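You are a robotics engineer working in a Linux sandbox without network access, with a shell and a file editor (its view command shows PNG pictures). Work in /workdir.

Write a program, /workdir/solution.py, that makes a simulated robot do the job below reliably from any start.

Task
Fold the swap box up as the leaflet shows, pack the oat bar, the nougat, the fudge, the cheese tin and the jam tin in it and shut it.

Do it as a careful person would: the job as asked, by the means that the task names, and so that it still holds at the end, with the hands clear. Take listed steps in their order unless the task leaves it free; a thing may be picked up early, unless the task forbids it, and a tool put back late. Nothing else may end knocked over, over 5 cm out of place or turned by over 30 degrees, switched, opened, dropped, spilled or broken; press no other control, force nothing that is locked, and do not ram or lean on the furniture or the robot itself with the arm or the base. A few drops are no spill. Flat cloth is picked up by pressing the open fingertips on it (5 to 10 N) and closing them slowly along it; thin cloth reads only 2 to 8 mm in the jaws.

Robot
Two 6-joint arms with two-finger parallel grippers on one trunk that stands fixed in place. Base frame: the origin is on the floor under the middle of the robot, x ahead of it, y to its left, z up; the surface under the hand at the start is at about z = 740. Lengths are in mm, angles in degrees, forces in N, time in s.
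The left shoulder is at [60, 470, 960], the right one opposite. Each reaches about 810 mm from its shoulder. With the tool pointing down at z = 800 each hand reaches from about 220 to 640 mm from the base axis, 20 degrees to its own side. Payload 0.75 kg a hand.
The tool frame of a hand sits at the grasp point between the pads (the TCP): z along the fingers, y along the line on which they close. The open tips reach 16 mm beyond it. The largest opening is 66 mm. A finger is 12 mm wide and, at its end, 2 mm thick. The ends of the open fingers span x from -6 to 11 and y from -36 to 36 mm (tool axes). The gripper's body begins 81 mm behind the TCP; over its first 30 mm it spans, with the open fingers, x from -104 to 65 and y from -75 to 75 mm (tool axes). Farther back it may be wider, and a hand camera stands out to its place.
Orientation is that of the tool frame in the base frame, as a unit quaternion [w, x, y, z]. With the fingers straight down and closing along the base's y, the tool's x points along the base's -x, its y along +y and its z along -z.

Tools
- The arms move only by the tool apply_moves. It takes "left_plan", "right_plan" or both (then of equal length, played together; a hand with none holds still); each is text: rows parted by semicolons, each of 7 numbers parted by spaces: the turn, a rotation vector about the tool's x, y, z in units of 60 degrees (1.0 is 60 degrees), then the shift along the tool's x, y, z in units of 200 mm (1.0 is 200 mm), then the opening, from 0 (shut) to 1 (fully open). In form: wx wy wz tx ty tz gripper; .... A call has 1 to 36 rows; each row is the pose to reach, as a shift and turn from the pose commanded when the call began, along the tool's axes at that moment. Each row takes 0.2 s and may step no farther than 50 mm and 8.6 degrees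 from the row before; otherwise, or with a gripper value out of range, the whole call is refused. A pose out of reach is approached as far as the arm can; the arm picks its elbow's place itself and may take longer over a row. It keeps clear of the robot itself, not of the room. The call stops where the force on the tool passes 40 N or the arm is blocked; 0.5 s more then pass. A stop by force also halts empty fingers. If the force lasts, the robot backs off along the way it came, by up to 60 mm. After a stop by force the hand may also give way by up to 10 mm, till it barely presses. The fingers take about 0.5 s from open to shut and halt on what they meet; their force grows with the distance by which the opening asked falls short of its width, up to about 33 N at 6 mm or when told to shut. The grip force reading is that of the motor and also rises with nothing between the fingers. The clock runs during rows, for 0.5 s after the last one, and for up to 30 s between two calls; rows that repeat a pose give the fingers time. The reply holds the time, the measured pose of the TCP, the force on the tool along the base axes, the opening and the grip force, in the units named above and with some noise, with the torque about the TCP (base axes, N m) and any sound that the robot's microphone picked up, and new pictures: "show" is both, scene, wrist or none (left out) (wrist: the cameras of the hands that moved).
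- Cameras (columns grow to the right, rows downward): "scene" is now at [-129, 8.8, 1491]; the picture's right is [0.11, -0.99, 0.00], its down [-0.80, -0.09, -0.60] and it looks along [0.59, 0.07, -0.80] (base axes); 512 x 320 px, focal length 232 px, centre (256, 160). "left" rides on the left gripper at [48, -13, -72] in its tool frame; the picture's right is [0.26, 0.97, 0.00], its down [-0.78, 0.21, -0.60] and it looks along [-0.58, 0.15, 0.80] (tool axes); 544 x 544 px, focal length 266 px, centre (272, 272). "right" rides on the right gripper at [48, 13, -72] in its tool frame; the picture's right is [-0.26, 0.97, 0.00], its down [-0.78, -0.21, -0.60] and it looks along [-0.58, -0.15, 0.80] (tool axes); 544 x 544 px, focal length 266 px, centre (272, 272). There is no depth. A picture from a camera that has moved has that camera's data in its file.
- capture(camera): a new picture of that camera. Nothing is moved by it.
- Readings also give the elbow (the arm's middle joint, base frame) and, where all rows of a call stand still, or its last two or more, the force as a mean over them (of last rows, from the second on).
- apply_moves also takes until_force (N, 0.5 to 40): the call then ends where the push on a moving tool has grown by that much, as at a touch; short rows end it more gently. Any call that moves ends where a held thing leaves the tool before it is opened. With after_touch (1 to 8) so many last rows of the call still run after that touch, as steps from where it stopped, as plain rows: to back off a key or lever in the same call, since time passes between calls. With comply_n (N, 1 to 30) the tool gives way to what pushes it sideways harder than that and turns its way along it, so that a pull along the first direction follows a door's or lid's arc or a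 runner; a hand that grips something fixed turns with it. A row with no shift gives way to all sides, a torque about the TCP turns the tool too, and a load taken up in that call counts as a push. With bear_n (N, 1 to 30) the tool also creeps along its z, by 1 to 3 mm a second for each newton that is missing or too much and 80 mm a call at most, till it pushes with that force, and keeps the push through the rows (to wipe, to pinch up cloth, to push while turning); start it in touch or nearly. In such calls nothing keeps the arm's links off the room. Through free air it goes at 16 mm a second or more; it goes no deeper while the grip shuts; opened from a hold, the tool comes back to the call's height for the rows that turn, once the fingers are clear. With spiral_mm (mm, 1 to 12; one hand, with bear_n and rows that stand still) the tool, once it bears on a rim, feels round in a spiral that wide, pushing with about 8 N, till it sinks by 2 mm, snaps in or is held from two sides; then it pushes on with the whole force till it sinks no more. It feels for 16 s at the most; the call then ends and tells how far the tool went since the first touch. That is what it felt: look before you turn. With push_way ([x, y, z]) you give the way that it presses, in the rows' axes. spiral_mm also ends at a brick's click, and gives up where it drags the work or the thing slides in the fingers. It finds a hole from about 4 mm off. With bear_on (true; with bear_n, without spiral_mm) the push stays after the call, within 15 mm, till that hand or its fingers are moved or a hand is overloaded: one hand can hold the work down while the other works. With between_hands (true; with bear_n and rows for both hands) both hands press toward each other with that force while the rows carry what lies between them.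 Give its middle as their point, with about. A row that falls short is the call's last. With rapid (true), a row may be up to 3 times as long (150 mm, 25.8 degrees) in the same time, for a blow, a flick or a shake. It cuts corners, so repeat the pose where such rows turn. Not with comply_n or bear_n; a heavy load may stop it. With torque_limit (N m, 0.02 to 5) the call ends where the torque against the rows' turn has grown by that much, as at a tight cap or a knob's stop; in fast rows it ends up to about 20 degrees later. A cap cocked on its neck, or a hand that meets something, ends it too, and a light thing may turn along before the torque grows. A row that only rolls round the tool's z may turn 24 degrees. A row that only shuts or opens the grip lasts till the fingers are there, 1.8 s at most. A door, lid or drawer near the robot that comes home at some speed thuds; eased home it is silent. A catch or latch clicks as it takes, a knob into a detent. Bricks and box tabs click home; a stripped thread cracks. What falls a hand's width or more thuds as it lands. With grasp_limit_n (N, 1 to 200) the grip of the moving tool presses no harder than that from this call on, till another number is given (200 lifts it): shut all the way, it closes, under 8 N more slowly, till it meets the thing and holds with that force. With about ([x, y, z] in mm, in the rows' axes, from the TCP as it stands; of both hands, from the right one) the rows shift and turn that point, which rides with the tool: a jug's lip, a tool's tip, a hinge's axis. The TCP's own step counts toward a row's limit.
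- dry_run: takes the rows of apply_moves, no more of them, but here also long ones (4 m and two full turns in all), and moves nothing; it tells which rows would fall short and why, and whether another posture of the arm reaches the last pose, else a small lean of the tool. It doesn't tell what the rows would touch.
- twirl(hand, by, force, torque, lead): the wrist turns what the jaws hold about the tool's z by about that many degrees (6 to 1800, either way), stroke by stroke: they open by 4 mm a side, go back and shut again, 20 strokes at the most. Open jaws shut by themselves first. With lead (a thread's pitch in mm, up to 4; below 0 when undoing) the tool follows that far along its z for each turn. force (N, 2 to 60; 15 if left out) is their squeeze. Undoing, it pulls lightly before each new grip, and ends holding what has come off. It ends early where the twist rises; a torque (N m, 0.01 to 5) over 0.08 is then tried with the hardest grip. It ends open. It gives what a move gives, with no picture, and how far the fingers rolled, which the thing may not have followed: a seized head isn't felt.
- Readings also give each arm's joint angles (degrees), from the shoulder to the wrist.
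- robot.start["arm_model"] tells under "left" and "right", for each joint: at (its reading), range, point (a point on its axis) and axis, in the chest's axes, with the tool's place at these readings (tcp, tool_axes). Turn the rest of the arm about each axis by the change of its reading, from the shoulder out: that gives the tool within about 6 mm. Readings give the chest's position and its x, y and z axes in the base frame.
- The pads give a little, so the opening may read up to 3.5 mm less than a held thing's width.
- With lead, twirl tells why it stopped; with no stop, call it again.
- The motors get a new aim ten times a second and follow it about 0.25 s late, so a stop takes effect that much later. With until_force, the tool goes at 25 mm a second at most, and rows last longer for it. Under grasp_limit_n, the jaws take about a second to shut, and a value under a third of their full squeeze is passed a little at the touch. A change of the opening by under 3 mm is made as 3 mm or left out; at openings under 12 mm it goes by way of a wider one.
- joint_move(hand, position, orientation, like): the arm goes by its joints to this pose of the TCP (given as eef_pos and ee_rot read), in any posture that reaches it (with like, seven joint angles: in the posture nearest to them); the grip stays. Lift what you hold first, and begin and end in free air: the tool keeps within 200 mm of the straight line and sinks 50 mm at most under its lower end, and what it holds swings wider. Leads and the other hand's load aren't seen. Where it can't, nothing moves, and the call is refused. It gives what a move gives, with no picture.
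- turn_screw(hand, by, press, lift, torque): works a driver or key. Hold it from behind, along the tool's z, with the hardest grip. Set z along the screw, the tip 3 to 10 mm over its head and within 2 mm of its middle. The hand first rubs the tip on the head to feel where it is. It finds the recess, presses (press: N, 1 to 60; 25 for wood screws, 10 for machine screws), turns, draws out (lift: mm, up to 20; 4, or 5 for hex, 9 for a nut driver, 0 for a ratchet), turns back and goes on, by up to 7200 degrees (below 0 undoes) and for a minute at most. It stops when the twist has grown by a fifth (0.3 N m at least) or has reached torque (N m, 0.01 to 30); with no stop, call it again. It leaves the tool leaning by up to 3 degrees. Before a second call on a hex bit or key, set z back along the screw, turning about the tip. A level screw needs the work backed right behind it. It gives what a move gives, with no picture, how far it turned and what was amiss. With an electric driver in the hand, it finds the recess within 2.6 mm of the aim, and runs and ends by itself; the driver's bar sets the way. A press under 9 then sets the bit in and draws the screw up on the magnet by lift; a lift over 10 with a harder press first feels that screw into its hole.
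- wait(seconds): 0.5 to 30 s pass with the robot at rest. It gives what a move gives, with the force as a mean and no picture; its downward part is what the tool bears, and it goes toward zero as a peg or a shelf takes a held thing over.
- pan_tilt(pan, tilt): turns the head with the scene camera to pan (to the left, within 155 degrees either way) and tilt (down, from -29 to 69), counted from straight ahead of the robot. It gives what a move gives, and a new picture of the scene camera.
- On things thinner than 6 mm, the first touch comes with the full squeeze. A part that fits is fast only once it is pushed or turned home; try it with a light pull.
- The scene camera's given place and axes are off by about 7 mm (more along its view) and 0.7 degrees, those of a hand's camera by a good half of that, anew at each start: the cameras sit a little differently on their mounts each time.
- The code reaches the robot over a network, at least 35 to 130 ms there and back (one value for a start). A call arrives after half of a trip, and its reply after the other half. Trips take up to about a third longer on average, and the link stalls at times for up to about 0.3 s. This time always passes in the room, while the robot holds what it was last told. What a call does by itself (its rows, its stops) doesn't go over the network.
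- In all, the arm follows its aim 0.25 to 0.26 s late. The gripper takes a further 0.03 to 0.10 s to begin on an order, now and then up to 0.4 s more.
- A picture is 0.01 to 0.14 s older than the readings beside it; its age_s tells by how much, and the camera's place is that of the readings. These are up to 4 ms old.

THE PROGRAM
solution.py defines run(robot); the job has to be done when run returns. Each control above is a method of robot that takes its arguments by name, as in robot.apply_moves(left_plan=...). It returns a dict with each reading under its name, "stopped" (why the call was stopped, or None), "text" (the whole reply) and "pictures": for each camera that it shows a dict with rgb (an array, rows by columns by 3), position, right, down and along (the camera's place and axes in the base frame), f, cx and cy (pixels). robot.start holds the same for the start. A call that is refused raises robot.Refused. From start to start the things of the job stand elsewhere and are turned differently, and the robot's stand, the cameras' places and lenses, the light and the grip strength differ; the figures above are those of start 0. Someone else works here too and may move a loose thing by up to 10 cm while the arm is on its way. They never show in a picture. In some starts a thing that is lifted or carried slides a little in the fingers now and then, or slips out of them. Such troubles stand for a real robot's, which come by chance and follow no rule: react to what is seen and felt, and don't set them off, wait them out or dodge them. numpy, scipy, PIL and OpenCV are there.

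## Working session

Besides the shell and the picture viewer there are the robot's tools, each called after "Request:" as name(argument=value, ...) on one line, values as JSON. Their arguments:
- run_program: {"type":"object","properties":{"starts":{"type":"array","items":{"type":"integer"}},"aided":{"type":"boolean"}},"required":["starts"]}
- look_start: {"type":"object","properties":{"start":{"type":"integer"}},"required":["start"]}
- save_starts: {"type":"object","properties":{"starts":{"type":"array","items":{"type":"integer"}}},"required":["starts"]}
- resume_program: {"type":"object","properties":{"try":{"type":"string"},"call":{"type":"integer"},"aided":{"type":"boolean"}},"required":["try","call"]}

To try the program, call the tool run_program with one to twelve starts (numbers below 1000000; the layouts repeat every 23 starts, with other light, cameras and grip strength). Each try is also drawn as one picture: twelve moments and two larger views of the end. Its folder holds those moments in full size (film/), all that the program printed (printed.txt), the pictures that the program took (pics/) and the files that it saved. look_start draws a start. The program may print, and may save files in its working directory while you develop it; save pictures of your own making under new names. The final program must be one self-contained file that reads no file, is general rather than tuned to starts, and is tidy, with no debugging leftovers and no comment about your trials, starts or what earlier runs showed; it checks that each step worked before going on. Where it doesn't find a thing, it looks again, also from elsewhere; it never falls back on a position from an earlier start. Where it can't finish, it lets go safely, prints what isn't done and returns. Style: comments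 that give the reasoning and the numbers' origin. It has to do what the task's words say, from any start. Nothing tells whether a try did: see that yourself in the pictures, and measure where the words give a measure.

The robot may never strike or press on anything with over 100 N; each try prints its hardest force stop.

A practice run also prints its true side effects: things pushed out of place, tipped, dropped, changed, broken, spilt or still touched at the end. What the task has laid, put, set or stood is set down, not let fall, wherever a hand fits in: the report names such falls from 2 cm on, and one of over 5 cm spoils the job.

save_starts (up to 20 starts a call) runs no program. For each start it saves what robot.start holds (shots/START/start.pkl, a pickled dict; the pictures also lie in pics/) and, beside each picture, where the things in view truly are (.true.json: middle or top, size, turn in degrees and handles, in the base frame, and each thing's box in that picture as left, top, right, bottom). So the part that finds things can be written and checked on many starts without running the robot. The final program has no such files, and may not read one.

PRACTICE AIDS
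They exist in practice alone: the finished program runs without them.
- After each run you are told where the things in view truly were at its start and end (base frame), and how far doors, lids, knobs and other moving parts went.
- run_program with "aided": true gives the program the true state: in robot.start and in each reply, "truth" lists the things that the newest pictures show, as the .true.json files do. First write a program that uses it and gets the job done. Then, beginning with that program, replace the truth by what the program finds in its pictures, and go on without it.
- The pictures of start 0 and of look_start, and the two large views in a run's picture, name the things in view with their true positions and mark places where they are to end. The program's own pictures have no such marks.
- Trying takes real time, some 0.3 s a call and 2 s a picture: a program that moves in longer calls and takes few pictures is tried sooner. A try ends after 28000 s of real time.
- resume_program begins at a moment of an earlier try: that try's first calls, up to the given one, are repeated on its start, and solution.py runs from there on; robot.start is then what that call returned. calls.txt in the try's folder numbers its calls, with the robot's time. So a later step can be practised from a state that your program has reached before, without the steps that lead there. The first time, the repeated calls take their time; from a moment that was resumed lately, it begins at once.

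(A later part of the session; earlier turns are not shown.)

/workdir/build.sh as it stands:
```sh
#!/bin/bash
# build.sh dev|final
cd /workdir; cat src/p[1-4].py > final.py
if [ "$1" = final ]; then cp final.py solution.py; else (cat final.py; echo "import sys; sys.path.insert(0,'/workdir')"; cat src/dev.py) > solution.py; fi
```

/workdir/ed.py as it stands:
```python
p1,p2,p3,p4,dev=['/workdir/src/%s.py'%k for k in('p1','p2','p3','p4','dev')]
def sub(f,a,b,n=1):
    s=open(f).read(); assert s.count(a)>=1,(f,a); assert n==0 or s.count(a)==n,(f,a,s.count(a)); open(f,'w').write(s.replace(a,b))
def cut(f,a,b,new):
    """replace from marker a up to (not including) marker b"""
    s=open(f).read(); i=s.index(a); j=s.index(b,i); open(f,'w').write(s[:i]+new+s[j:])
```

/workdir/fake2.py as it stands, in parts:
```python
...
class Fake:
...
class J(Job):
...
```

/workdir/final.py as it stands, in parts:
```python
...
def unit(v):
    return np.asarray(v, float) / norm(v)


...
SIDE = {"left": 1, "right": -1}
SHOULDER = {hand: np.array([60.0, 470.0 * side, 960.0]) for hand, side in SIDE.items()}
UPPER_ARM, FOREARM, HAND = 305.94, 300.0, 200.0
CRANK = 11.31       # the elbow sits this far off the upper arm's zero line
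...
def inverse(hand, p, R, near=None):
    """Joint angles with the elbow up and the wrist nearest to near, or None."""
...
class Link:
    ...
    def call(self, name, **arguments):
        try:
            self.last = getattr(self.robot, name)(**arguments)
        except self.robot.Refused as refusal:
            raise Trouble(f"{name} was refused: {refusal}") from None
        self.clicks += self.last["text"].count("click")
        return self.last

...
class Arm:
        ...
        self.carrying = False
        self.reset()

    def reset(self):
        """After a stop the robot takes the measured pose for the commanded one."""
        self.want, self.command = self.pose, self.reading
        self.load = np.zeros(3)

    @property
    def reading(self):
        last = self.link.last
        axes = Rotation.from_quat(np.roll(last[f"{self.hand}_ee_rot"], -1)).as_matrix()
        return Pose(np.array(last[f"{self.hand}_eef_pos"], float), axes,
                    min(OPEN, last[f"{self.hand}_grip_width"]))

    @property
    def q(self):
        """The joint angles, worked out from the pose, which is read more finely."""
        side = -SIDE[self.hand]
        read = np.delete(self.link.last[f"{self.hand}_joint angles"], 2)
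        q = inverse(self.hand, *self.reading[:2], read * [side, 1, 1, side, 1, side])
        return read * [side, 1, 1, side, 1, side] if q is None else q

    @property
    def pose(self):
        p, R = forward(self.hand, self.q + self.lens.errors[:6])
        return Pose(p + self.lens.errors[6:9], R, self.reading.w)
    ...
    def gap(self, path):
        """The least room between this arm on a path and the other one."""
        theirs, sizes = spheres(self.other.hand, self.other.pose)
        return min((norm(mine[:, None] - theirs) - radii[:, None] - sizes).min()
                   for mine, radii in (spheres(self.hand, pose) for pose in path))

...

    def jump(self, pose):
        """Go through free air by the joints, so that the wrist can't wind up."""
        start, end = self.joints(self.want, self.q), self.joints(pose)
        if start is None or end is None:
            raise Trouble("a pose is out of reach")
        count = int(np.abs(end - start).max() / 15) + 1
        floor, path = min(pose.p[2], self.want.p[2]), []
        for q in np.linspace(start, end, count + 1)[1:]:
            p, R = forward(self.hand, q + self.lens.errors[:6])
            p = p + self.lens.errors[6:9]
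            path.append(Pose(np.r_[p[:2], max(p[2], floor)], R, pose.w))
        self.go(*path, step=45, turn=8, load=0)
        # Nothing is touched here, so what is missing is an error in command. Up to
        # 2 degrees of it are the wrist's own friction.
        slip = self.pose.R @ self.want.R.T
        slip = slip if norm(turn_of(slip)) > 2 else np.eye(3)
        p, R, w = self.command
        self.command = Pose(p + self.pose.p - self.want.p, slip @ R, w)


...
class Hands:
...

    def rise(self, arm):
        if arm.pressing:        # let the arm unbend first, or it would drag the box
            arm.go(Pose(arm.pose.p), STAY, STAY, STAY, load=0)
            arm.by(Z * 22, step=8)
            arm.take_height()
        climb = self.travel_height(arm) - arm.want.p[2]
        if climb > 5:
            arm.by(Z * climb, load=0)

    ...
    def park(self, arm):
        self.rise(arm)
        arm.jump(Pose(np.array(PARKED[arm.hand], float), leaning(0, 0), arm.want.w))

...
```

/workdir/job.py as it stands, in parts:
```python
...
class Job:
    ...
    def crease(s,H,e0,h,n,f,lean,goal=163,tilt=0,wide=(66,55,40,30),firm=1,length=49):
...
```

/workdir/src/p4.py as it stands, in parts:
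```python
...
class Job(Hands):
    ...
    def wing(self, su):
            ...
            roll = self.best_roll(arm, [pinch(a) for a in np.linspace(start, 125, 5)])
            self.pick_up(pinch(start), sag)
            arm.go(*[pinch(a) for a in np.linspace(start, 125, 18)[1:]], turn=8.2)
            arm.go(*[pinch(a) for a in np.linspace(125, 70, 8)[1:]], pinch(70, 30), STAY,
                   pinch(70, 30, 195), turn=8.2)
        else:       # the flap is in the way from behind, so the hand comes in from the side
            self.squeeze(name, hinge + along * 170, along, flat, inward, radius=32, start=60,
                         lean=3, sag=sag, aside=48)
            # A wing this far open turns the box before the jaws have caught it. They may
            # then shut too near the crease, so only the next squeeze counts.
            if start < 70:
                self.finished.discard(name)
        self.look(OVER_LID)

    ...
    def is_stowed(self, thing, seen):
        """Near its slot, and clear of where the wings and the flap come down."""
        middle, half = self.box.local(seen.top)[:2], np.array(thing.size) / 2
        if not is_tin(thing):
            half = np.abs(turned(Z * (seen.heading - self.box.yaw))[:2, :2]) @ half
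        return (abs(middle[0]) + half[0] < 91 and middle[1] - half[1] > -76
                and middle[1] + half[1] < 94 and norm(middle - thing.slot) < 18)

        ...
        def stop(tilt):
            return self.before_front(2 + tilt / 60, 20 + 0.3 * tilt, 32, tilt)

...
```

```bash
cd /workdir; cat runs/090_start59/log.txt | cut -c1-330 | head -30; for s in 22 48 49 52 54 55 21 51 53 36 42; do echo -n "$s: "; sed -n '/== 10/,/== 13/p' runs/090_start$s/log.txt | grep -E "squeeze:1593|squeeze:1594|squeeze:1599|look.*w:|TROUBLE|LIMIT|!!" | sed -E 's/.*(w[0-9.]+) .*([RL]w=[0-9]+).*/\1\/\2/; s/.*look \[ *[0-9]+ +[0-9]+ +(-?[0-9]+)\].*(bw:[0-9]+).* ([RL]w:[0-9\/?]+).*/[y\1 \2 \3]/' | cut -c1-60| tr '\n' ' '; echo; done
```

```text
== 0 finding the blank @0 t0
-- try @0
#1 calibrate:1099<dev_cal R e[0 0 0] F[1 0 0] w66.0  box[414  42  32]
#3 park:1201<calibrate L e[149 -92  29] F[-10   5 -12] w66.0  !!stopped in row 12 (left hand): the arm was blocked; the commanded pose is now the measured one
#3 TROUBLE stopped in row 12 (left hand): the arm was blocked; the commanded pose is now the measured one ['park:1201', 'calibrate', 'dev_cal']
-- try @3
#6 park:1201<calibrate L e[149 -92  29] F[-10   4 -10] w66.0  !!left hand out of reach, approached as far as the arm can: row 1 (row 1: joint 3, 5 at its end (1 is at the shoulder); short by 34.0 mm and 3.0 degrees)
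#6 TROUBLE a pose is out of reach ['park:1201', 'calibrate', 'dev_cal']
-- try @6
#9 park:1201<calibrate L e[149 -92  29] F[-7  3 -9] w66.0  !!left hand out of reach, approached as far as the arm can: row 1 (row 1: joint 3, 5 at its end (1 is at the shoulder); short by 33.0 mm and 3.0 degrees)
#9 TROUBLE a pose is out of reach ['park:1201', 'calibrate', 'dev_cal']
-- try @9
#12 park:1201<calibrate L e[149 -92  30] F[-6  3 -8] w66.0  !!left hand out of reach, approached as far as the arm can: row 1 (row 1: joint 3, 5 at its end (1 is at the shoulder); short by 34.0 mm and 3.0 degrees)
#12 TROUBLE a pose is out of reach ['park:1201', 'calibrate', 'dev_cal']
-- try @12
#15 park:1201<calibrate L e[149 -92  31] F[-6  2 -8] w66.0  !!left hand out of reach, approached as far as the arm can: row 1 (row 1: joint 3, 5 at its end (1 is at the shoulder); short by 32.0 mm and 3.0 degrees)
#15 TROUBLE a pose is out of reach ['park:1201', 'calibrate', 'dev_cal']
-- try @15
#18 park:1201<calibrate L e[149 -92  31] F[-5  2 -8] w66.0  !!left hand out of reach, approached as far as the arm can: row 1 (row 1: joint 3, 5 at its end (1 is at the shoulder); short by 32.0 mm and 3.0 degrees)
#18 TROUBLE a pose is out of reach ['park:1201', 'calibrate', 'dev_cal']
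-- try @18
#21 park:1201<calibrate L e[149 -92  31] F[-5  2 -6] w66.0  !!left hand out of reach, approached as far as the arm can: row 1 (row 1: joint 3, 5 at its end (1 is at the shoulder); short by 32.0 mm and 3.0 degrees)
#21 TROUBLE a pose is out of reach ['park:1201', 'calibrate', 'dev_cal']
-- try @21
#24 park:1201<calibrate L e[149 -92  32] F[-4  2 -5] w66.0  !!left hand out of reach, approached as far as the arm can: row 1 (row 1: joint 3, 5 at its end (1 is at the shoulder); short by 32.0 mm and 3.0 degrees)
#24 TROUBLE a pose is out of reach ['park:1201', 'calibrate', 'dev_cal']
NOT DONE
#26 park:1201<leave L e[149 -91  32] F[-3  2 -6] w66.0  !!left hand out of reach, approached as far as the arm can: row 1 (row 1: joint 3, 5 at its end (1 is at the shoulder); short by 33.0 mm and 3.0 degrees)
#26 TROUBLE a pose is out of reach ['park:1201', 'leave']
22: [y2 bw:27 Rw:60/61] [y4 bw:30 Rw:90/92] [y4 bw:29 Rw:93/97] [y2 bw:28 Lw:61/60?] [y1 bw:29 Lw:88/92] [y1 bw:29 Lw:93/97] #539 look [433  37   1] d[1.  0.4 0.1] 146/152 158/160 19/22 
48: [y3 bw:26 Rw:57/62] [y5 bw:29 Rw:94/94] [y6 bw:28 Rw:97/99] [y2 bw:28 Lw:63/62] [y0 bw:29 Lw:93/92] [y0 bw:29 Lw:95/98] #514 look [433  40   0] d[1.4 0.1 0.3] 145/151 156/160 19/19 
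49: [y4 bw:26 Rw:59/61] [y6 bw:28 Rw:91/93] [y6 bw:28 Rw:96/98] [y2 bw:27 Lw:62/61] [y0 bw:28 Lw:92/93] [y0 bw:29 Lw:94/98] #533 look [439  40  -1] d[ 2.2 -1.1  0.1] 139/151 150/158 35 
52: [y2 bw:27 Rw:61/62] [y4 bw:29 Rw:90/93] [y4 bw:29 Rw:94/98] [y2 bw:28 Lw:62/61] [y-1 bw:28 Lw:93/97] [y-1 bw:29 Lw:97/101] #528 look [435  38  -2] d[ 1.1 -1.2 -0.1] 146/152 151/155 8/ 
54: [y3 bw:26 Rw:59/62] [y5 bw:29 Rw:91/94] [y6 bw:29 Rw:97/98] [y3 bw:28 Lw:62/62?] [y0 bw:29 Lw:95/95] [y0 bw:30 Lw:98/99] #544 look [435  43   0] d[ 0.6 -0.8  0.3] 144/148 158/159 34 
55: [y3 bw:28 Rw:59/60] [y6 bw:29 Rw:91/94] [y7 bw:30 Rw:99/99] [y3 bw:28 Lw:62/62] [y1 bw:29 Lw:93/95] [y1 bw:30 Lw:98/99] #550 look [436  41   1] d[ 1.1  0.2 -0.2] 142/148 159/159 42 
21: [y3 bw:27 Rw:59/61?] [y5 bw:29 Rw:91/94] [y5 bw:30 Rw:98/98] [y2 bw:28 Lw:62/62?] [y0 bw:28 Lw:89/93] [y-1 bw:29 Lw:97/98] #543 look [433  38  -1] d[ 1.8 -0.5 -0. ] 144/151 155/159 34 
51: [y3 bw:27 Rw:57/61] [y6 bw:28 Rw:86/93] [y6 bw:29 Rw:95/98] [y2 bw:28 Lw:63/61?] [y1 bw:29 Lw:92/95] [y0 bw:29 Lw:98/100] #545 look [439  41   0] d[ 1.2 -0.9 -0.1] 145/151 159/161 40 
53: [y3 bw:27 Rw:57/62] [y5 bw:29 Rw:92/96] [y6 bw:30 Rw:96/100] [y4 bw:28 Lw:63/61] [y3 bw:30 Lw:89/93] [y2 bw:30 Lw:94/98] #535 look [435  42   2] d[ 0.4 -0.1  0.1] 144/150 160/163 1/ 
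36: [y3 bw:27 Rw:58/60] [y5 bw:29 Rw:88/92] [y6 bw:29 Rw:95/98] [y2 bw:26 Lw:61/61?] [y0 bw:29 Lw:88/92] [y0 bw:29 Lw:92/97] #593 look [437  37   0] d[ 1.4 -0.7 -0.2] 146/152 157/162 8/ 
42: [y3 bw:27 Rw:59/61] [y5 bw:30 Rw:91/94] [y5 bw:29 Rw:96/98] [y2 bw:27 Lw:64/61?] [y1 bw:29 Lw:91/92] [y1 bw:29 Lw:102/97] #532 look [434  42   1] d[ 0.4 -0.2  0.2] 145/150 145/147 16 
```

```bash
cd /workdir; python3 - <<'E'
from ed import *
sub(p1,'''    @property
    def q(self):
        """The joint angles, worked out from the pose, which is read more finely."""
        side = -SIDE[self.hand]
        read = np.delete(self.link.last[f"{self.hand}_joint angles"], 2)
        q = inverse(self.hand, *self.reading[:2], read * [side, 1, 1, side, 1, side])
        return read * [side, 1, 1, side, 1, side] if q is None else q
''','''    @property
    def angles(self):
        """The joint angles as read. The third of the robot's seven is always 0."""
        return np.delete(self.link.last[f"{self.hand}_joint angles"], 2) * SIGNS[self.hand]

    @property
    def q(self):
        """The joint angles, worked out from the pose, which is read more finely."""
        q = inverse(self.hand, *self.reading[:2], self.angles)
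        return self.angles if q is None else q
''')
sub(p1,'''UPPER_ARM, FOREARM, HAND =''','''SIGNS = {hand: np.array([-side, 1, 1, -side, 1, -side]) for hand, side in SIDE.items()}
UPPER_ARM, FOREARM, HAND =''')
sub(p1,'''    def jump(self, pose):''','''    def bend_elbow(self):
        """Rows can bend a straight elbow the wrong way, to its stop. A joint move can't."""
        if self.angles[2] > CRANK + 8:
            return
        p, R, _ = self.reading
        p = p + Z * 20 + unit(SHOULDER[self.hand] - p + R[:, 2] * HAND) * 40
        like = np.insert(inverse(self.hand, p, R, self.angles) * SIGNS[self.hand], 2, 0)
        self.link.call("joint_move", hand=self.hand, position=p.tolist(), like=like.tolist(),
                       orientation=list(self.link.last[f"{self.hand}_ee_rot"]))
        self.reset()

    def jump(self, pose):''')
sub(p3,'''    def rise(self, arm):
''','''    def rise(self, arm):
        arm.bend_elbow()
''')
sub(p4,"half[0] < 91 and","half[0] < 86 and")
sub(p4,'''            # A wing this far open turns the box before the jaws have caught it. They may
            # then shut too near the crease, so only the next squeeze counts.''','''            # A wing this far open can push the box away, so that the jaws shut too near
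            # the crease. The pictures tell that only to 8 degrees, so it is squeezed twice.''')
E
./build.sh dev; grep -n "^THINGS" -A12 src/p2.py
```

```text
510:THINGS = [Thing("oat bar", (92, 34), (-0.08, 0.30), 5, (-57, 35), 1,
511-                [("OAT BAR", 48, 14, 5), (RATION, 61, 6, -8.5)]),
512-          Thing("nougat", (80, 32), (0.70, 0.13), 5, (57, 36), 1,
513-                [("NOUGAT", 42, 13.5, 5.5), (RATION, 53, 5.5, -7.5)]),
514-          Thing("fudge", (70, 40), (0.02, 0.06), 5, (0, 42), -1,
515-                [("FUDGE", 42, 16.5, 6.3), (RATION, 47, 5, -10)]),
516-          Thing("cheese tin", (52, 52), (0.16, 0.70), 10, (-45, -44), -1,
517-                [("CHEESE", 19.5, 6.5, 7.8), ("SPREAD", 20, 6.5, -2.2),
518-                 ("NET WT 35 g", 21.5, 3.5, -10.5)]),
519-          Thing("jam tin", (52, 52), (-0.02, -0.06), 10, (45, -44), -1,
520-                [("PLUM", 15, 6.5, 7.8), ("JAM", 12, 6.5, -2.2),
521-                 ("NET WT 40 g", 21.5, 3.5, -10.5)])]
522-THING_HEIGHT = 18.0     # all five, to within a millimetre
```

Request:
save_starts(starts=[500,501,502,503,504,505,506,507,508,509,510,511,512,513,514,515,516,517,518,519])

```text
shots/500: start.pkl, pics/000_scene.true.json, pics/000_right.true.json, pics/000_left.true.json
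shots/501: start.pkl, pics/000_scene.true.json, pics/000_right.true.json, pics/000_left.true.json
shots/502: start.pkl, pics/000_scene.true.json, pics/000_right.true.json, pics/000_left.true.json
shots/503: start.pkl, pics/000_scene.true.json, pics/000_right.true.json, pics/000_left.true.json
shots/504: start.pkl, pics/000_scene.true.json, pics/000_right.true.json, pics/000_left.true.json
shots/505: start.pkl, pics/000_scene.true.json, pics/000_right.true.json, pics/000_left.true.json
shots/506: start.pkl, pics/000_scene.true.json, pics/000_right.true.json, pics/000_left.true.json
shots/507: start.pkl, pics/000_scene.true.json, pics/000_right.true.json, pics/000_left.true.json
shots/508: start.pkl, pics/000_scene.true.json, pics/000_right.true.json, pics/000_left.true.json
shots/509: start.pkl, pics/000_scene.true.json, pics/000_right.true.json, pics/000_left.true.json
shots/510: start.pkl, pics/000_scene.true.json, pics/000_right.true.json, pics/000_left.true.json
shots/511: start.pkl, pics/000_scene.true.json, pics/000_right.true.json, pics/000_left.true.json
shots/512: start.pkl, pics/000_scene.true.json, pics/000_right.true.json, pics/000_left.true.json
shots/513: start.pkl, pics/000_scene.true.json, pics/000_right.true.json, pics/000_left.true.json
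shots/514: start.pkl, pics/000_scene.true.json, pics/000_right.true.json, pics/000_left.true.json
shots/515: start.pkl, pics/000_scene.true.json, pics/000_right.true.json, pics/000_left.true.json
shots/516: start.pkl, pics/000_scene.true.json, pics/000_right.true.json, pics/000_left.true.json
shots/517: start.pkl, pics/000_scene.true.json, pics/000_right.true.json, pics/000_left.true.json
shots/518: start.pkl, pics/000_scene.true.json, pics/000_right.true.json, pics/000_left.true.json
shots/519: start.pkl, pics/000_scene.true.json, pics/000_right.true.json, pics/000_left.true.json
```

Request:
save_starts(starts=[520,521,522,523,524,525,526,527,528,529,530,531,532,533,534,535,536,537,538,539])

```text
shots/520: start.pkl, pics/000_scene.true.json, pics/000_right.true.json, pics/000_left.true.json
shots/521: start.pkl, pics/000_scene.true.json, pics/000_right.true.json, pics/000_left.true.json
shots/522: start.pkl, pics/000_scene.true.json, pics/000_right.true.json, pics/000_left.true.json
shots/523: start.pkl, pics/000_scene.true.json, pics/000_right.true.json, pics/000_left.true.json
shots/524: start.pkl, pics/000_scene.true.json, pics/000_right.true.json, pics/000_left.true.json
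shots/525: start.pkl, pics/000_scene.true.json, pics/000_right.true.json, pics/000_left.true.json
shots/526: start.pkl, pics/000_scene.true.json, pics/000_right.true.json, pics/000_left.true.json
shots/527: start.pkl, pics/000_scene.true.json, pics/000_right.true.json, pics/000_left.true.json
shots/528: start.pkl, pics/000_scene.true.json, pics/000_right.true.json, pics/000_left.true.json
shots/529: start.pkl, pics/000_scene.true.json, pics/000_right.true.json, pics/000_left.true.json
shots/530: start.pkl, pics/000_scene.true.json, pics/000_right.true.json, pics/000_left.true.json
shots/531: start.pkl, pics/000_scene.true.json, pics/000_right.true.json, pics/000_left.true.json
shots/532: start.pkl, pics/000_scene.true.json, pics/000_right.true.json, pics/000_left.true.json
shots/533: start.pkl, pics/000_scene.true.json, pics/000_right.true.json, pics/000_left.true.json
shots/534: start.pkl, pics/000_scene.true.json, pics/000_right.true.json, pics/000_left.true.json
shots/535: start.pkl, pics/000_scene.true.json, pics/000_right.true.json, pics/000_left.true.json
shots/536: start.pkl, pics/000_scene.true.json, pics/000_right.true.json, pics/000_left.true.json
shots/537: start.pkl, pics/000_scene.true.json, pics/000_right.true.json, pics/000_left.true.json
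shots/538: start.pkl, pics/000_scene.true.json, pics/000_right.true.json, pics/000_left.true.json
shots/539: start.pkl, pics/000_scene.true.json, pics/000_right.true.json, pics/000_left.true.json
```

Request:
save_starts(starts=[540,541,542,543,544,545,546,547,548,549,550,551,552,553,554,555,556,557,558,559])

```text
shots/540: start.pkl, pics/000_scene.true.json, pics/000_right.true.json, pics/000_left.true.json
shots/541: start.pkl, pics/000_scene.true.json, pics/000_right.true.json, pics/000_left.true.json
shots/542: start.pkl, pics/000_scene.true.json, pics/000_right.true.json, pics/000_left.true.json
shots/543: start.pkl, pics/000_scene.true.json, pics/000_right.true.json, pics/000_left.true.json
shots/544: start.pkl, pics/000_scene.true.json, pics/000_right.true.json, pics/000_left.true.json
shots/545: start.pkl, pics/000_scene.true.json, pics/000_right.true.json, pics/000_left.true.json
shots/546: start.pkl, pics/000_scene.true.json, pics/000_right.true.json, pics/000_left.true.json
shots/547: start.pkl, pics/000_scene.true.json, pics/000_right.true.json, pics/000_left.true.json
shots/548: start.pkl, pics/000_scene.true.json, pics/000_right.true.json, pics/000_left.true.json
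shots/549: start.pkl, pics/000_scene.true.json, pics/000_right.true.json, pics/000_left.true.json
shots/550: start.pkl, pics/000_scene.true.json, pics/000_right.true.json, pics/000_left.true.json
shots/551: start.pkl, pics/000_scene.true.json, pics/000_right.true.json, pics/000_left.true.json
shots/552: start.pkl, pics/000_scene.true.json, pics/000_right.true.json, pics/000_left.true.json
shots/553: start.pkl, pics/000_scene.true.json, pics/000_right.true.json, pics/000_left.true.json
shots/554: start.pkl, pics/000_scene.true.json, pics/000_right.true.json, pics/000_left.true.json
shots/555: start.pkl, pics/000_scene.true.json, pics/000_right.true.json, pics/000_left.true.json
shots/556: start.pkl, pics/000_scene.true.json, pics/000_right.true.json, pics/000_left.true.json
shots/557: start.pkl, pics/000_scene.true.json, pics/000_right.true.json, pics/000_left.true.json
shots/558: start.pkl, pics/000_scene.true.json, pics/000_right.true.json, pics/000_left.true.json
shots/559: start.pkl, pics/000_scene.true.json, pics/000_right.true.json, pics/000_left.true.json
```

```bash
cd /workdir; cat > tst.py <<'E'
import pickle,sys,glob,numpy as np
import fake2
from fake2 import *
rows=[]
for f in sorted(glob.glob('shots/*/start.pkl'),key=lambda s:int(s.split('/')[1])):
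    n=int(f.split('/')[1]); r=Fake(n); j=fake2.job=J(r)
    rows.append(np.r_[n,j.left.reading.p,j.left.angles[2],j.right.reading.p,j.right.angles[2],j.left.gap([j.left.want])])
    if min(j.left.angles[2],j.right.angles[2])<19.4: print('straight',rows[-1]); continue
    try: j.park(j.right); j.park(j.left)
    except Trouble as t: print(n,t)
rows=np.array(rows); print(rows.min(0)); print(rows.max(0)); print(np.sort(rows[:,4])[:12])
E
python3 tst.py
```

```text
straight [  59.  352.    4.  991.   11.  426. -377.  971.  100.  235.]
straight [ 505.  352.    7. 1010.   16.  407. -338.  984.   99.  199.]
straight [ 542.  288.   -6. 1045.   12.  404. -423. 1030.   98.  284.]
straight [ 546.  352.  -10.  978.   15.  433. -399. 1039.   88.  255.]
[   0.  283.  -27.  943.   11.  288. -462.  967.   81.  125.]
[ 559.  352.   74. 1074.   64.  467. -237. 1076.  116.  335.]
[11. 12. 15. 16. 21. 22. 25. 28. 29. 29. 30. 33.]
```

```bash
cd /workdir; ./build.sh final; cp solution.py v091.py; python3 -m pyflakes solution.py 2>/dev/null; awk 'length>100' solution.py | wc -l; python3 fake2.py 3 | tail -2
```

```text
0
  WARN 592 ['swing_lid:2019', 'shut:1981', 'achieve:1419'] parts left 21.0
calls 626 t 1117
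```

Request:
run_program(starts=[59,542,546,100,101,102,103,104,106,107,108,109])

```text
start 59: the program ran to its end; ended at 1414 s after 858 calls; force stops 0; side effects: none; picture: runs/094_start59/film.png
truly, at the start (base frame, mm): swap box middle [414.0, 42.0, 741.0], turned 32.0 degrees; oat bar middle [308.0, -204.0, 749.0], turned -101.0 degrees; swap box inside top [413.0, 43.0, 743.0], turned 32.0 degrees; nougat middle [450.0, -224.0, 749.0], turned -92.0 degrees; fudge middle [531.0, -226.0, 748.0], turned -80.0 degrees; cheese tin middle [337.0, -312.0, 749.0], turned -101.0 degrees; jam tin middle [480.0, -319.0, 749.0], turned -40.0 degrees; swap box left side middle [308.0, -25.0, 741.0], turned to 0.0 degrees (shut 90.0, open 0.0); swap box left back ear middle [246.0, 73.0, 741.0], turned to 0.0 degrees (shut 90.0, open 0.0); swap box back wall middle [352.0, 140.0, 741.0], turned to -0.0 degrees (shut 90.0, open 0.0); swap box left front ear middle [370.0, -125.0, 741.0], turned to -0.0 degrees (shut 90.0, open 0.0); swap box front wall middle [476.0, -57.0, 741.0], turned to -0.0 degrees (shut 90.0, open 0.0); swap box wall top middle [491.0, -80.0, 741.0], turned to -0.0 degrees (shut 90.0, open 0.0); napkin middle [489.0, -580.0, 758.0], its own corners [[439.0, -492.0, 746.0], [400.0, -663.0, 746.0], [579.0, -679.0, 754.0], [580.0, -508.0, 746.0]], 34% lying open; wooden tray middle [490.0, -580.0, 755.0], turned -90.0 degrees; swap box inner wall middle [506.0, -103.0, 741.0], turned to -0.0 degrees (shut 90.0, open 0.0)
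truly, at the end (base frame, mm): swap box middle [336.0, 43.0, 741.0], turned 2.0 degrees; oat bar middle [279.0, 75.0, 752.0], turned -88.0 degrees; swap box inside top [336.0, 45.0, 743.0], turned 2.0 degrees; nougat middle [392.0, 78.0, 752.0], turned -87.0 degrees; fudge middle [334.0, 83.0, 751.0], turned -88.0 degrees; cheese tin middle [294.0, -3.0, 752.0], turned -100.0 degrees; jam tin middle [384.0, -2.0, 752.0], turned -37.0 degrees; swap box wall top middle [339.0, -46.0, 791.0], turned to 84.1 degrees (shut 90.0, open 0.0); swap box front wall middle [339.0, -49.0, 766.0], turned to 89.5 degrees (shut 90.0, open 0.0); swap box inner wall middle [339.0, -42.0, 767.0], turned to 95.5 degrees (shut 90.0, open 0.0); swap box lid flap middle [339.0, -37.0, 764.0], turned to 84.7 degrees (shut 90.0, open 0.0); swap box lid middle [336.0, 50.0, 787.0], turned to 94.5 degrees (shut 90.0, open 0.0); swap box right side middle [438.0, 46.0, 766.0], turned to 89.6 degrees (shut 90.0, open 0.0); swap box right lid wing middle [431.0, 50.0, 768.0], turned to 96.9 degrees (shut 90.0, open 0.0); swap box left side middle [235.0, 40.0, 766.0], turned to 90.8 degrees (shut 90.0, open 0.0); swap box left lid wing middle [242.0, 45.0, 768.0], turned to 98.4 degrees (shut 90.0, open 0.0)
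truly, parts that move: swap box left side turns from 90 (shut) to 0 (open) degrees: 0 at the start, 0 to 161.2 on the way, 90.8 at the end; swap box left back ear turns from 90 (shut) to 0 (open) degrees: 0 at the start, -78.7 to 172 on the way, 89.5 at the end; swap box back wall turns from 90 (shut) to 0 (open) degrees: -0 at the start, -2.4 to 90.6 on the way, 87.6 at the end; swap box left front ear turns from 90 (shut) to 0 (open) degrees: -0 at the start, -78.8 to 172 on the way, 89.6 at the end; swap box front wall turns from 90 (shut) to 0 (open) degrees: -0 at the start, -0.2 to 90.8 on the way, 89.5 at the end; swap box wall top turns from 90 (shut) to 0 (open) degrees: -0 at the start, -0.7 to 98.2 on the way, 84.1 at the end; swap box inner wall turns from 90 (shut) to 0 (open) degrees: -0 at the start, -0.3 to 111.1 on the way, 95.5 at the end; swap box right side turns from 90 (shut) to 0 (open) degrees: 0 at the start, 0 to 161.2 on the way, 89.6 at the end
Backing off: stopped in row 12 (left hand): the arm was blocked; the commanded pose is now the measured one
Backing off: stopped in row 7 (left hand): the arm was blocked; the commanded pose is now the measured one
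Backing off: stopped in row 6 (left hand): the arm was blocked; the commanded pose is now the measured one
The box is folded, packed and shut.

start 542: the program ran to its end; ended at 1348 s after 851 calls; force stops 0; side effects: none; picture: runs/094_start542/film.png
truly, at the start (base frame, mm): swap box middle [414.0, 42.0, 741.0], turned 32.0 degrees; oat bar middle [308.0, -204.0, 749.0], turned -101.0 degrees; swap box inside top [413.0, 43.0, 743.0], turned 32.0 degrees; nougat middle [450.0, -224.0, 749.0], turned -92.0 degrees; fudge middle [531.0, -226.0, 748.0], turned -80.0 degrees; cheese tin middle [337.0, -312.0, 749.0], turned -101.0 degrees; jam tin middle [480.0, -319.0, 749.0], turned -40.0 degrees; swap box left side middle [308.0, -25.0, 741.0], turned to 0.0 degrees (shut 90.0, open 0.0); swap box left back ear middle [246.0, 73.0, 741.0], turned to 0.0 degrees (shut 90.0, open 0.0); napkin middle [489.0, -580.0, 758.0], its own corners [[439.0, -492.0, 746.0], [400.0, -663.0, 746.0], [579.0, -679.0, 754.0], [580.0, -508.0, 746.0]], 34% lying open; swap box left front ear middle [370.0, -125.0, 741.0], turned to -0.0 degrees (shut 90.0, open 0.0); wooden tray middle [490.0, -580.0, 755.0], turned -90.0 degrees; swap box back wall middle [352.0, 140.0, 741.0], turned to -0.0 degrees (shut 90.0, open 0.0); swap box front wall middle [476.0, -57.0, 741.0], turned to -0.0 degrees (shut 90.0, open 0.0); swap box left lid wing middle [193.0, 175.0, 741.0], turned to 0.0 degrees (shut 90.0, open 0.0); swap box wall top middle [491.0, -80.0, 741.0], turned to -0.0 degrees (shut 90.0, open 0.0)
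truly, at the end (base frame, mm): swap box middle [340.0, 40.0, 741.0], turned 3.0 degrees; oat bar middle [285.0, 77.0, 752.0], turned -87.0 degrees; swap box inside top [340.0, 42.0, 743.0], turned 3.0 degrees; nougat middle [398.0, 76.0, 752.0], turned -87.0 degrees; fudge middle [338.0, 83.0, 751.0], turned -88.0 degrees; cheese tin middle [298.0, 0.0, 752.0], turned -99.0 degrees; jam tin middle [386.0, -3.0, 752.0], turned -38.0 degrees; swap box wall top middle [344.0, -48.0, 791.0], turned to 82.9 degrees (shut 90.0, open 0.0); swap box front wall middle [344.0, -51.0, 766.0], turned to 89.5 degrees (shut 90.0, open 0.0); swap box inner wall middle [344.0, -44.0, 767.0], turned to 96.2 degrees (shut 90.0, open 0.0); swap box lid flap middle [344.0, -40.0, 764.0], turned to 85.5 degrees (shut 90.0, open 0.0); swap box lid middle [340.0, 47.0, 787.0], turned to 94.3 degrees (shut 90.0, open 0.0); swap box right side middle [441.0, 45.0, 766.0], turned to 89.7 degrees (shut 90.0, open 0.0); swap box right lid wing middle [434.0, 49.0, 768.0], turned to 97.2 degrees (shut 90.0, open 0.0); swap box left side middle [238.0, 36.0, 766.0], turned to 89.8 degrees (shut 90.0, open 0.0); swap box left lid wing middle [245.0, 40.0, 768.0], turned to 98.0 degrees (shut 90.0, open 0.0)
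truly, parts that move: swap box left side turns from 90 (shut) to 0 (open) degrees: 0 at the start, 0 to 161.2 on the way, 89.8 at the end; swap box left back ear turns from 90 (shut) to 0 (open) degrees: 0 at the start, -78.7 to 172 on the way, 91.7 at the end; swap box left front ear turns from 90 (shut) to 0 (open) degrees: -0 at the start, -78.7 to 172 on the way, 89.6 at the end; swap box back wall turns from 90 (shut) to 0 (open) degrees: -0 at the start, -2.3 to 90.6 on the way, 87.8 at the end; swap box front wall turns from 90 (shut) to 0 (open) degrees: -0 at the start, -1.6 to 91.3 on the way, 89.5 at the end; swap box left lid wing turns from 90 (shut) to 0 (open) degrees: 0 at the start, -0.1 to 172 on the way, 98 at the end; swap box wall top turns from 90 (shut) to 0 (open) degrees: -0 at the start, -0.6 to 97 on the way, 82.9 at the end; swap box inner wall turns from 90 (shut) to 0 (open) degrees: -0 at the start, -0.3 to 109.9 on the way, 96.2 at the end
The box is folded, packed and shut.

start 546: the program ran to its end; ended at 1233 s after 790 calls; force stops 0; side effects: none; picture: runs/094_start546/film.png
truly, at the start (base frame, mm): swap box middle [365.0, 109.0, 741.0], turned 3.0 degrees; oat bar middle [303.0, -180.0, 749.0], turned -77.0 degrees; swap box inside top [365.0, 110.0, 743.0], turned 3.0 degrees; nougat middle [379.0, -160.0, 749.0], turned -72.0 degrees; fudge middle [495.0, -215.0, 748.0], turned -59.0 degrees; cheese tin middle [310.0, -304.0, 749.0], turned -93.0 degrees; jam tin middle [448.0, -318.0, 749.0], turned -84.0 degrees; swap box front wall middle [372.0, -8.0, 741.0], turned to -0.0 degrees (shut 90.0, open 0.0); swap box wall top middle [373.0, -35.0, 741.0], turned to -0.0 degrees (shut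 90.0, open 0.0); swap box inner wall middle [375.0, -63.0, 741.0], turned to 0.0 degrees (shut 90.0, open 0.0); swap box left front ear middle [246.0, -16.0, 741.0], turned to -0.0 degrees (shut 90.0, open 0.0); swap box right front ear middle [498.0, -2.0, 741.0], turned to -0.0 degrees (shut 90.0, open 0.0); swap box left side middle [239.0, 101.0, 741.0], turned to 0.0 degrees (shut 90.0, open 0.0); swap box right side middle [491.0, 116.0, 741.0], turned to 0.0 degrees (shut 90.0, open 0.0); swap box back wall middle [359.0, 225.0, 741.0], turned to -0.0 degrees (shut 90.0, open 0.0); napkin middle [489.0, -580.0, 758.0], its own corners [[439.0, -492.0, 746.0], [400.0, -663.0, 746.0], [579.0, -679.0, 754.0], [580.0, -508.0, 746.0]], 34% lying open
truly, at the end (base frame, mm): swap box middle [338.0, 50.0, 741.0], turned 3.0 degrees; oat bar middle [282.0, 82.0, 752.0], turned -87.0 degrees; swap box inside top [338.0, 51.0, 743.0], turned 3.0 degrees; nougat middle [392.0, 91.0, 752.0], turned -87.0 degrees; fudge middle [338.0, 95.0, 751.0], turned -87.0 degrees; cheese tin middle [297.0, 4.0, 752.0], turned -91.0 degrees; jam tin middle [385.0, 9.0, 752.0], turned -81.0 degrees; swap box wall top middle [344.0, -39.0, 791.0], turned to 82.6 degrees (shut 90.0, open 0.0); swap box front wall middle [344.0, -42.0, 766.0], turned to 89.5 degrees (shut 90.0, open 0.0); swap box inner wall middle [344.0, -35.0, 767.0], turned to 96.5 degrees (shut 90.0, open 0.0); swap box lid flap middle [343.0, -31.0, 764.0], turned to 86.2 degrees (shut 90.0, open 0.0); swap box lid middle [338.0, 56.0, 787.0], turned to 93.8 degrees (shut 90.0, open 0.0); swap box right side middle [440.0, 56.0, 766.0], turned to 89.7 degrees (shut 90.0, open 0.0); swap box right lid wing middle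 [433.0, 59.0, 768.0], turned to 97.5 degrees (shut 90.0, open 0.0); swap box left lid wing middle [245.0, 48.0, 768.0], turned to 99.4 degrees (shut 90.0, open 0.0); swap box left side middle [237.0, 44.0, 766.0], turned to 90.1 degrees (shut 90.0, open 0.0)
truly, parts that move: swap box front wall turns from 90 (shut) to 0 (open) degrees: -0 at the start, -1.4 to 91.2 on the way, 89.5 at the end; swap box wall top turns from 90 (shut) to 0 (open) degrees: -0 at the start, -0.6 to 97.6 on the way, 82.6 at the end; swap box inner wall turns from 90 (shut) to 0 (open) degrees: 0 at the start, -0.3 to 111.2 on the way, 96.5 at the end; swap box left front ear turns from 90 (shut) to 0 (open) degrees: -0 at the start, -78.8 to 172.1 on the way, 89.6 at the end; swap box right front ear turns from 90 (shut) to 0 (open) degrees: -0 at the start, -76.8 to 172 on the way, 89.6 at the end; swap box left side turns from 90 (shut) to 0 (open) degrees: 0 at the start, 0 to 161.4 on the way, 90.1 at the end; swap box right side turns from 90 (shut) to 0 (open) degrees: 0 at the start, 0 to 160.4 on the way, 89.7 at the end; swap box back wall turns from 90 (shut) to 0 (open) degrees: -0 at the start, -2.3 to 90.6 on the way, 88.4 at the end
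The box is folded, packed and shut.

start 100: the program ran to its end; ended at 1382 s after 875 calls; force stops 0; side effects: none; picture: runs/094_start100/film.png
truly, at the start (base frame, mm): swap box middle [462.0, 86.0, 741.0], turned -14.0 degrees; oat bar middle [299.0, -237.0, 749.0], turned -102.0 degrees; swap box inside top [462.0, 88.0, 743.0], turned -14.0 degrees; nougat middle [428.0, -199.0, 749.0], turned -84.0 degrees; fudge middle [571.0, -197.0, 748.0], turned -61.0 degrees; cheese tin middle [380.0, -296.0, 749.0], turned -73.0 degrees; jam tin middle [493.0, -344.0, 749.0], turned -71.0 degrees; swap box left front ear middle [311.0, 3.0, 741.0], turned to -0.0 degrees (shut 90.0, open 0.0); swap box left side middle [340.0, 117.0, 741.0], turned to 0.0 degrees (shut 90.0, open 0.0); swap box front wall middle [434.0, -26.0, 741.0], turned to -0.0 degrees (shut 90.0, open 0.0); swap box wall top middle [427.0, -53.0, 741.0], turned to -0.0 degrees (shut 90.0, open 0.0); swap box inner wall middle [420.0, -80.0, 741.0], turned to 0.0 degrees (shut 90.0, open 0.0); swap box left back ear middle [368.0, 229.0, 741.0], turned to 0.0 degrees (shut 90.0, open 0.0); swap box back wall middle [490.0, 199.0, 741.0], turned to -0.0 degrees (shut 90.0, open 0.0); swap box right front ear middle [556.0, -58.0, 741.0], turned to -0.0 degrees (shut 90.0, open 0.0); swap box right side middle [584.0, 56.0, 741.0], turned to 0.0 degrees (shut 90.0, open 0.0)
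truly, at the end (base frame, mm): swap box middle [329.0, 45.0, 741.0], turned 2.0 degrees; oat bar middle [269.0, 79.0, 752.0], turned -88.0 degrees; swap box inside top [329.0, 47.0, 743.0], turned 2.0 degrees; nougat middle [385.0, 82.0, 752.0], turned -88.0 degrees; fudge middle [324.0, 87.0, 751.0], turned -88.0 degrees; cheese tin middle [289.0, 1.0, 752.0], turned -72.0 degrees; jam tin middle [376.0, 3.0, 752.0], turned -73.0 degrees; swap box wall top middle [332.0, -44.0, 791.0], turned to 82.3 degrees (shut 90.0, open 0.0); swap box front wall middle [333.0, -47.0, 766.0], turned to 89.5 degrees (shut 90.0, open 0.0); swap box inner wall middle [332.0, -40.0, 767.0], turned to 96.8 degrees (shut 90.0, open 0.0); swap box lid flap middle [332.0, -35.0, 764.0], turned to 85.4 degrees (shut 90.0, open 0.0); swap box lid middle [329.0, 52.0, 787.0], turned to 94.4 degrees (shut 90.0, open 0.0); swap box right side middle [430.0, 49.0, 766.0], turned to 89.7 degrees (shut 90.0, open 0.0); swap box right lid wing middle [423.0, 53.0, 768.0], turned to 97.8 degrees (shut 90.0, open 0.0); swap box left side middle [227.0, 41.0, 766.0], turned to 89.7 degrees (shut 90.0, open 0.0); swap box left lid wing middle [234.0, 45.0, 768.0], turned to 97.8 degrees (shut 90.0, open 0.0)
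truly, parts that move: swap box left front ear turns from 90 (shut) to 0 (open) degrees: -0 at the start, -76.6 to 172 on the way, 89.6 at the end; swap box left side turns from 90 (shut) to 0 (open) degrees: 0 at the start, 0 to 160.3 on the way, 89.7 at the end; swap box front wall turns from 90 (shut) to 0 (open) degrees: -0 at the start, -1.9 to 91.5 on the way, 89.5 at the end; swap box wall top turns from 90 (shut) to 0 (open) degrees: -0 at the start, -1 to 97.5 on the way, 82.3 at the end; swap box inner wall turns from 90 (shut) to 0 (open) degrees: 0 at the start, -0.7 to 111.5 on the way, 96.8 at the end; swap box left back ear turns from 90 (shut) to 0 (open) degrees: 0 at the start, -76.5 to 172 on the way, 91.6 at the end; swap box back wall turns from 90 (shut) to 0 (open) degrees: -0 at the start, -2.3 to 90.6 on the way, 87.8 at the end; swap box right front ear turns from 90 (shut) to 0 (open) degrees: -0 at the start, -78.9 to 172 on the way, 89.6 at the end
Backing off: stopped in row 5 (right hand): the held thing left the tool; the commanded pose is now the measured one
The box is folded, packed and shut.

start 101: the program ran to its end; ended at 1304 s after 815 calls; force stops 0; side effects: none; picture: runs/094_start101/film.png
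truly, at the start (base frame, mm): swap box middle [425.0, 46.0, 741.0], turned 26.0 degrees; oat bar middle [278.0, -175.0, 749.0], turned -89.0 degrees; swap box inside top [424.0, 47.0, 743.0], turned 26.0 degrees; nougat middle [375.0, -233.0, 749.0], turned -75.0 degrees; fudge middle [534.0, -214.0, 748.0], turned -109.0 degrees; cheese tin middle [342.0, -323.0, 749.0], turned -77.0 degrees; jam tin middle [495.0, -328.0, 749.0], turned -103.0 degrees; swap box left side middle [312.0, -10.0, 741.0], turned to 0.0 degrees (shut 90.0, open 0.0); swap box left back ear middle [261.0, 94.0, 741.0], turned to 0.0 degrees (shut 90.0, open 0.0); swap box back wall middle [373.0, 150.0, 741.0], turned to -0.0 degrees (shut 90.0, open 0.0); swap box left front ear middle [364.0, -115.0, 741.0], turned to -0.0 degrees (shut 90.0, open 0.0); swap box front wall middle [476.0, -59.0, 741.0], turned to -0.0 degrees (shut 90.0, open 0.0); swap box wall top middle [489.0, -84.0, 741.0], turned to -0.0 degrees (shut 90.0, open 0.0); swap box right side middle [538.0, 101.0, 741.0], turned to 0.0 degrees (shut 90.0, open 0.0); swap box inner wall middle [501.0, -108.0, 741.0], turned to -0.0 degrees (shut 90.0, open 0.0); swap box left lid wing middle [219.0, 201.0, 741.0], turned to 0.0 degrees (shut 90.0, open 0.0)
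truly, at the end (base frame, mm): swap box middle [339.0, 48.0, 741.0], turned 4.0 degrees; oat bar middle [281.0, 80.0, 752.0], turned -87.0 degrees; swap box inside top [339.0, 50.0, 743.0], turned 4.0 degrees; nougat middle [392.0, 90.0, 752.0], turned -85.0 degrees; fudge middle [336.0, 90.0, 751.0], turned -86.0 degrees; cheese tin middle [298.0, 4.0, 752.0], turned -75.0 degrees; jam tin middle [387.0, 7.0, 752.0], turned -98.0 degrees; swap box wall top middle [345.0, -40.0, 791.0], turned to 82.0 degrees (shut 90.0, open 0.0); swap box front wall middle [345.0, -43.0, 766.0], turned to 89.5 degrees (shut 90.0, open 0.0); swap box inner wall middle [344.0, -36.0, 767.0], turned to 97.1 degrees (shut 90.0, open 0.0); swap box lid flap middle [344.0, -32.0, 765.0], turned to 85.7 degrees (shut 90.0, open 0.0); swap box lid middle [338.0, 55.0, 788.0], turned to 94.1 degrees (shut 90.0, open 0.0); swap box right side middle [440.0, 55.0, 766.0], turned to 89.6 degrees (shut 90.0, open 0.0); swap box right lid wing middle [433.0, 59.0, 769.0], turned to 98.0 degrees (shut 90.0, open 0.0); swap box left side middle [238.0, 42.0, 766.0], turned to 91.0 degrees (shut 90.0, open 0.0); swap box left lid wing middle [245.0, 46.0, 769.0], turned to 98.6 degrees (shut 90.0, open 0.0)
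truly, parts that move: swap box left side turns from 90 (shut) to 0 (open) degrees: 0 at the start, 0 to 161.3 on the way, 91 at the end; swap box left back ear turns from 90 (shut) to 0 (open) degrees: 0 at the start, -78.8 to 172 on the way, 92.3 at the end; swap box back wall turns from 90 (shut) to 0 (open) degrees: -0 at the start, -2.3 to 90.6 on the way, 87.8 at the end; swap box left front ear turns from 90 (shut) to 0 (open) degrees: -0 at the start, -78.9 to 172 on the way, 89.6 at the end; swap box front wall turns from 90 (shut) to 0 (open) degrees: -0 at the start, -0.4 to 90.7 on the way, 89.5 at the end; swap box wall top turns from 90 (shut) to 0 (open) degrees: -0 at the start, -0.5 to 97.8 on the way, 82 at the end; swap box right side turns from 90 (shut) to 0 (open) degrees: 0 at the start, 0 to 161.4 on the way, 89.6 at the end; swap box inner wall turns from 90 (shut) to 0 (open) degrees: -0 at the start, -0.2 to 111.2 on the way, 97.1 at the end
The box is folded, packed and shut.

start 102: the program ran to its end; ended at 1388 s after 871 calls; force stops 0; side effects: none; picture: runs/094_start102/film.png
truly, at the start (base frame, mm): swap box middle [351.0, 58.0, 741.0], turned 3.0 degrees; oat bar middle [240.0, -220.0, 749.0], turned -102.0 degrees; swap box inside top [351.0, 60.0, 743.0], turned 3.0 degrees; nougat middle [355.0, -246.0, 749.0], turned -90.0 degrees; fudge middle [501.0, -231.0, 748.0], turned -64.0 degrees; cheese tin middle [230.0, -323.0, 749.0], turned -104.0 degrees; jam tin middle [429.0, -332.0, 749.0], turned -100.0 degrees; swap box left front ear middle [232.0, -66.0, 741.0], turned to -0.0 degrees (shut 90.0, open 0.0); swap box front wall middle [358.0, -58.0, 741.0], turned to -0.0 degrees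 (shut 90.0, open 0.0); swap box wall top middle [359.0, -86.0, 741.0], turned to -0.0 degrees (shut 90.0, open 0.0); swap box left side middle [226.0, 51.0, 741.0], turned to 0.0 degrees (shut 90.0, open 0.0); swap box inner wall middle [361.0, -113.0, 741.0], turned to 0.0 degrees (shut 90.0, open 0.0); swap box right front ear middle [484.0, -52.0, 741.0], turned to -0.0 degrees (shut 90.0, open 0.0); swap box left back ear middle [219.0, 167.0, 741.0], turned to 0.0 degrees (shut 90.0, open 0.0); swap box back wall middle [345.0, 174.0, 741.0], turned to -0.0 degrees (shut 90.0, open 0.0); swap box right side middle [477.0, 65.0, 741.0], turned to 0.0 degrees (shut 90.0, open 0.0)
truly, at the end (base frame, mm): swap box middle [333.0, 50.0, 741.0], turned 2.0 degrees; oat bar middle [276.0, 79.0, 752.0], turned -88.0 degrees; swap box inside top [332.0, 52.0, 743.0], turned 2.0 degrees; nougat middle [387.0, 86.0, 752.0], turned -87.0 degrees; fudge middle [329.0, 88.0, 751.0], turned -87.0 degrees; cheese tin middle [291.0, 4.0, 752.0], turned 179.0 degrees; jam tin middle [379.0, 5.0, 752.0], turned -99.0 degrees; swap box wall top middle [336.0, -39.0, 791.0], turned to 82.9 degrees (shut 90.0, open 0.0); swap box front wall middle [336.0, -42.0, 766.0], turned to 89.5 degrees (shut 90.0, open 0.0); swap box inner wall middle [336.0, -35.0, 767.0], turned to 96.2 degrees (shut 90.0, open 0.0); swap box lid flap middle [336.0, -30.0, 764.0], turned to 85.5 degrees (shut 90.0, open 0.0); swap box lid middle [332.0, 57.0, 787.0], turned to 94.3 degrees (shut 90.0, open 0.0); swap box right side middle [434.0, 54.0, 766.0], turned to 91.0 degrees (shut 90.0, open 0.0); swap box right lid wing middle [427.0, 58.0, 768.0], turned to 96.7 degrees (shut 90.0, open 0.0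); swap box left side middle [232.0, 46.0, 766.0], turned to 91.0 degrees (shut 90.0, open 0.0); swap box left lid wing middle [238.0, 50.0, 768.0], turned to 98.1 degrees (shut 90.0, open 0.0)
truly, parts that move: swap box left front ear turns from 90 (shut) to 0 (open) degrees: -0 at the start, -78.8 to 172 on the way, 89.6 at the end; swap box front wall turns from 90 (shut) to 0 (open) degrees: -0 at the start, -0.9 to 90.9 on the way, 89.5 at the end; swap box wall top turns from 90 (shut) to 0 (open) degrees: -0 at the start, -0.7 to 98.3 on the way, 82.9 at the end; swap box left side turns from 90 (shut) to 0 (open) degrees: 0 at the start, 0 to 161.2 on the way, 91 at the end; swap box inner wall turns from 90 (shut) to 0 (open) degrees: 0 at the start, -0.4 to 110 on the way, 96.2 at the end; swap box right front ear turns from 90 (shut) to 0 (open) degrees: -0 at the start, -78.9 to 172.1 on the way, 89.6 at the end; swap box left back ear turns from 90 (shut) to 0 (open) degrees: 0 at the start, -78.7 to 172 on the way, 93 at the end; swap box back wall turns from 90 (shut) to 0 (open) degrees: -0 at the start, -2.3 to 90.6 on the way, 87.8 at the end
Backing off: stopped in row 3 (right hand): the held thing left the tool; the commanded pose is now the measured one
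Backing off: stopped in row 9 (right hand): the held thing left the tool; the commanded pose is now the measured one
The box is folded, packed and shut.

start 103: the program ran to its end; ended at 1363 s after 844 calls; force stops 0; side effects: none; picture: runs/094_start103/film.png
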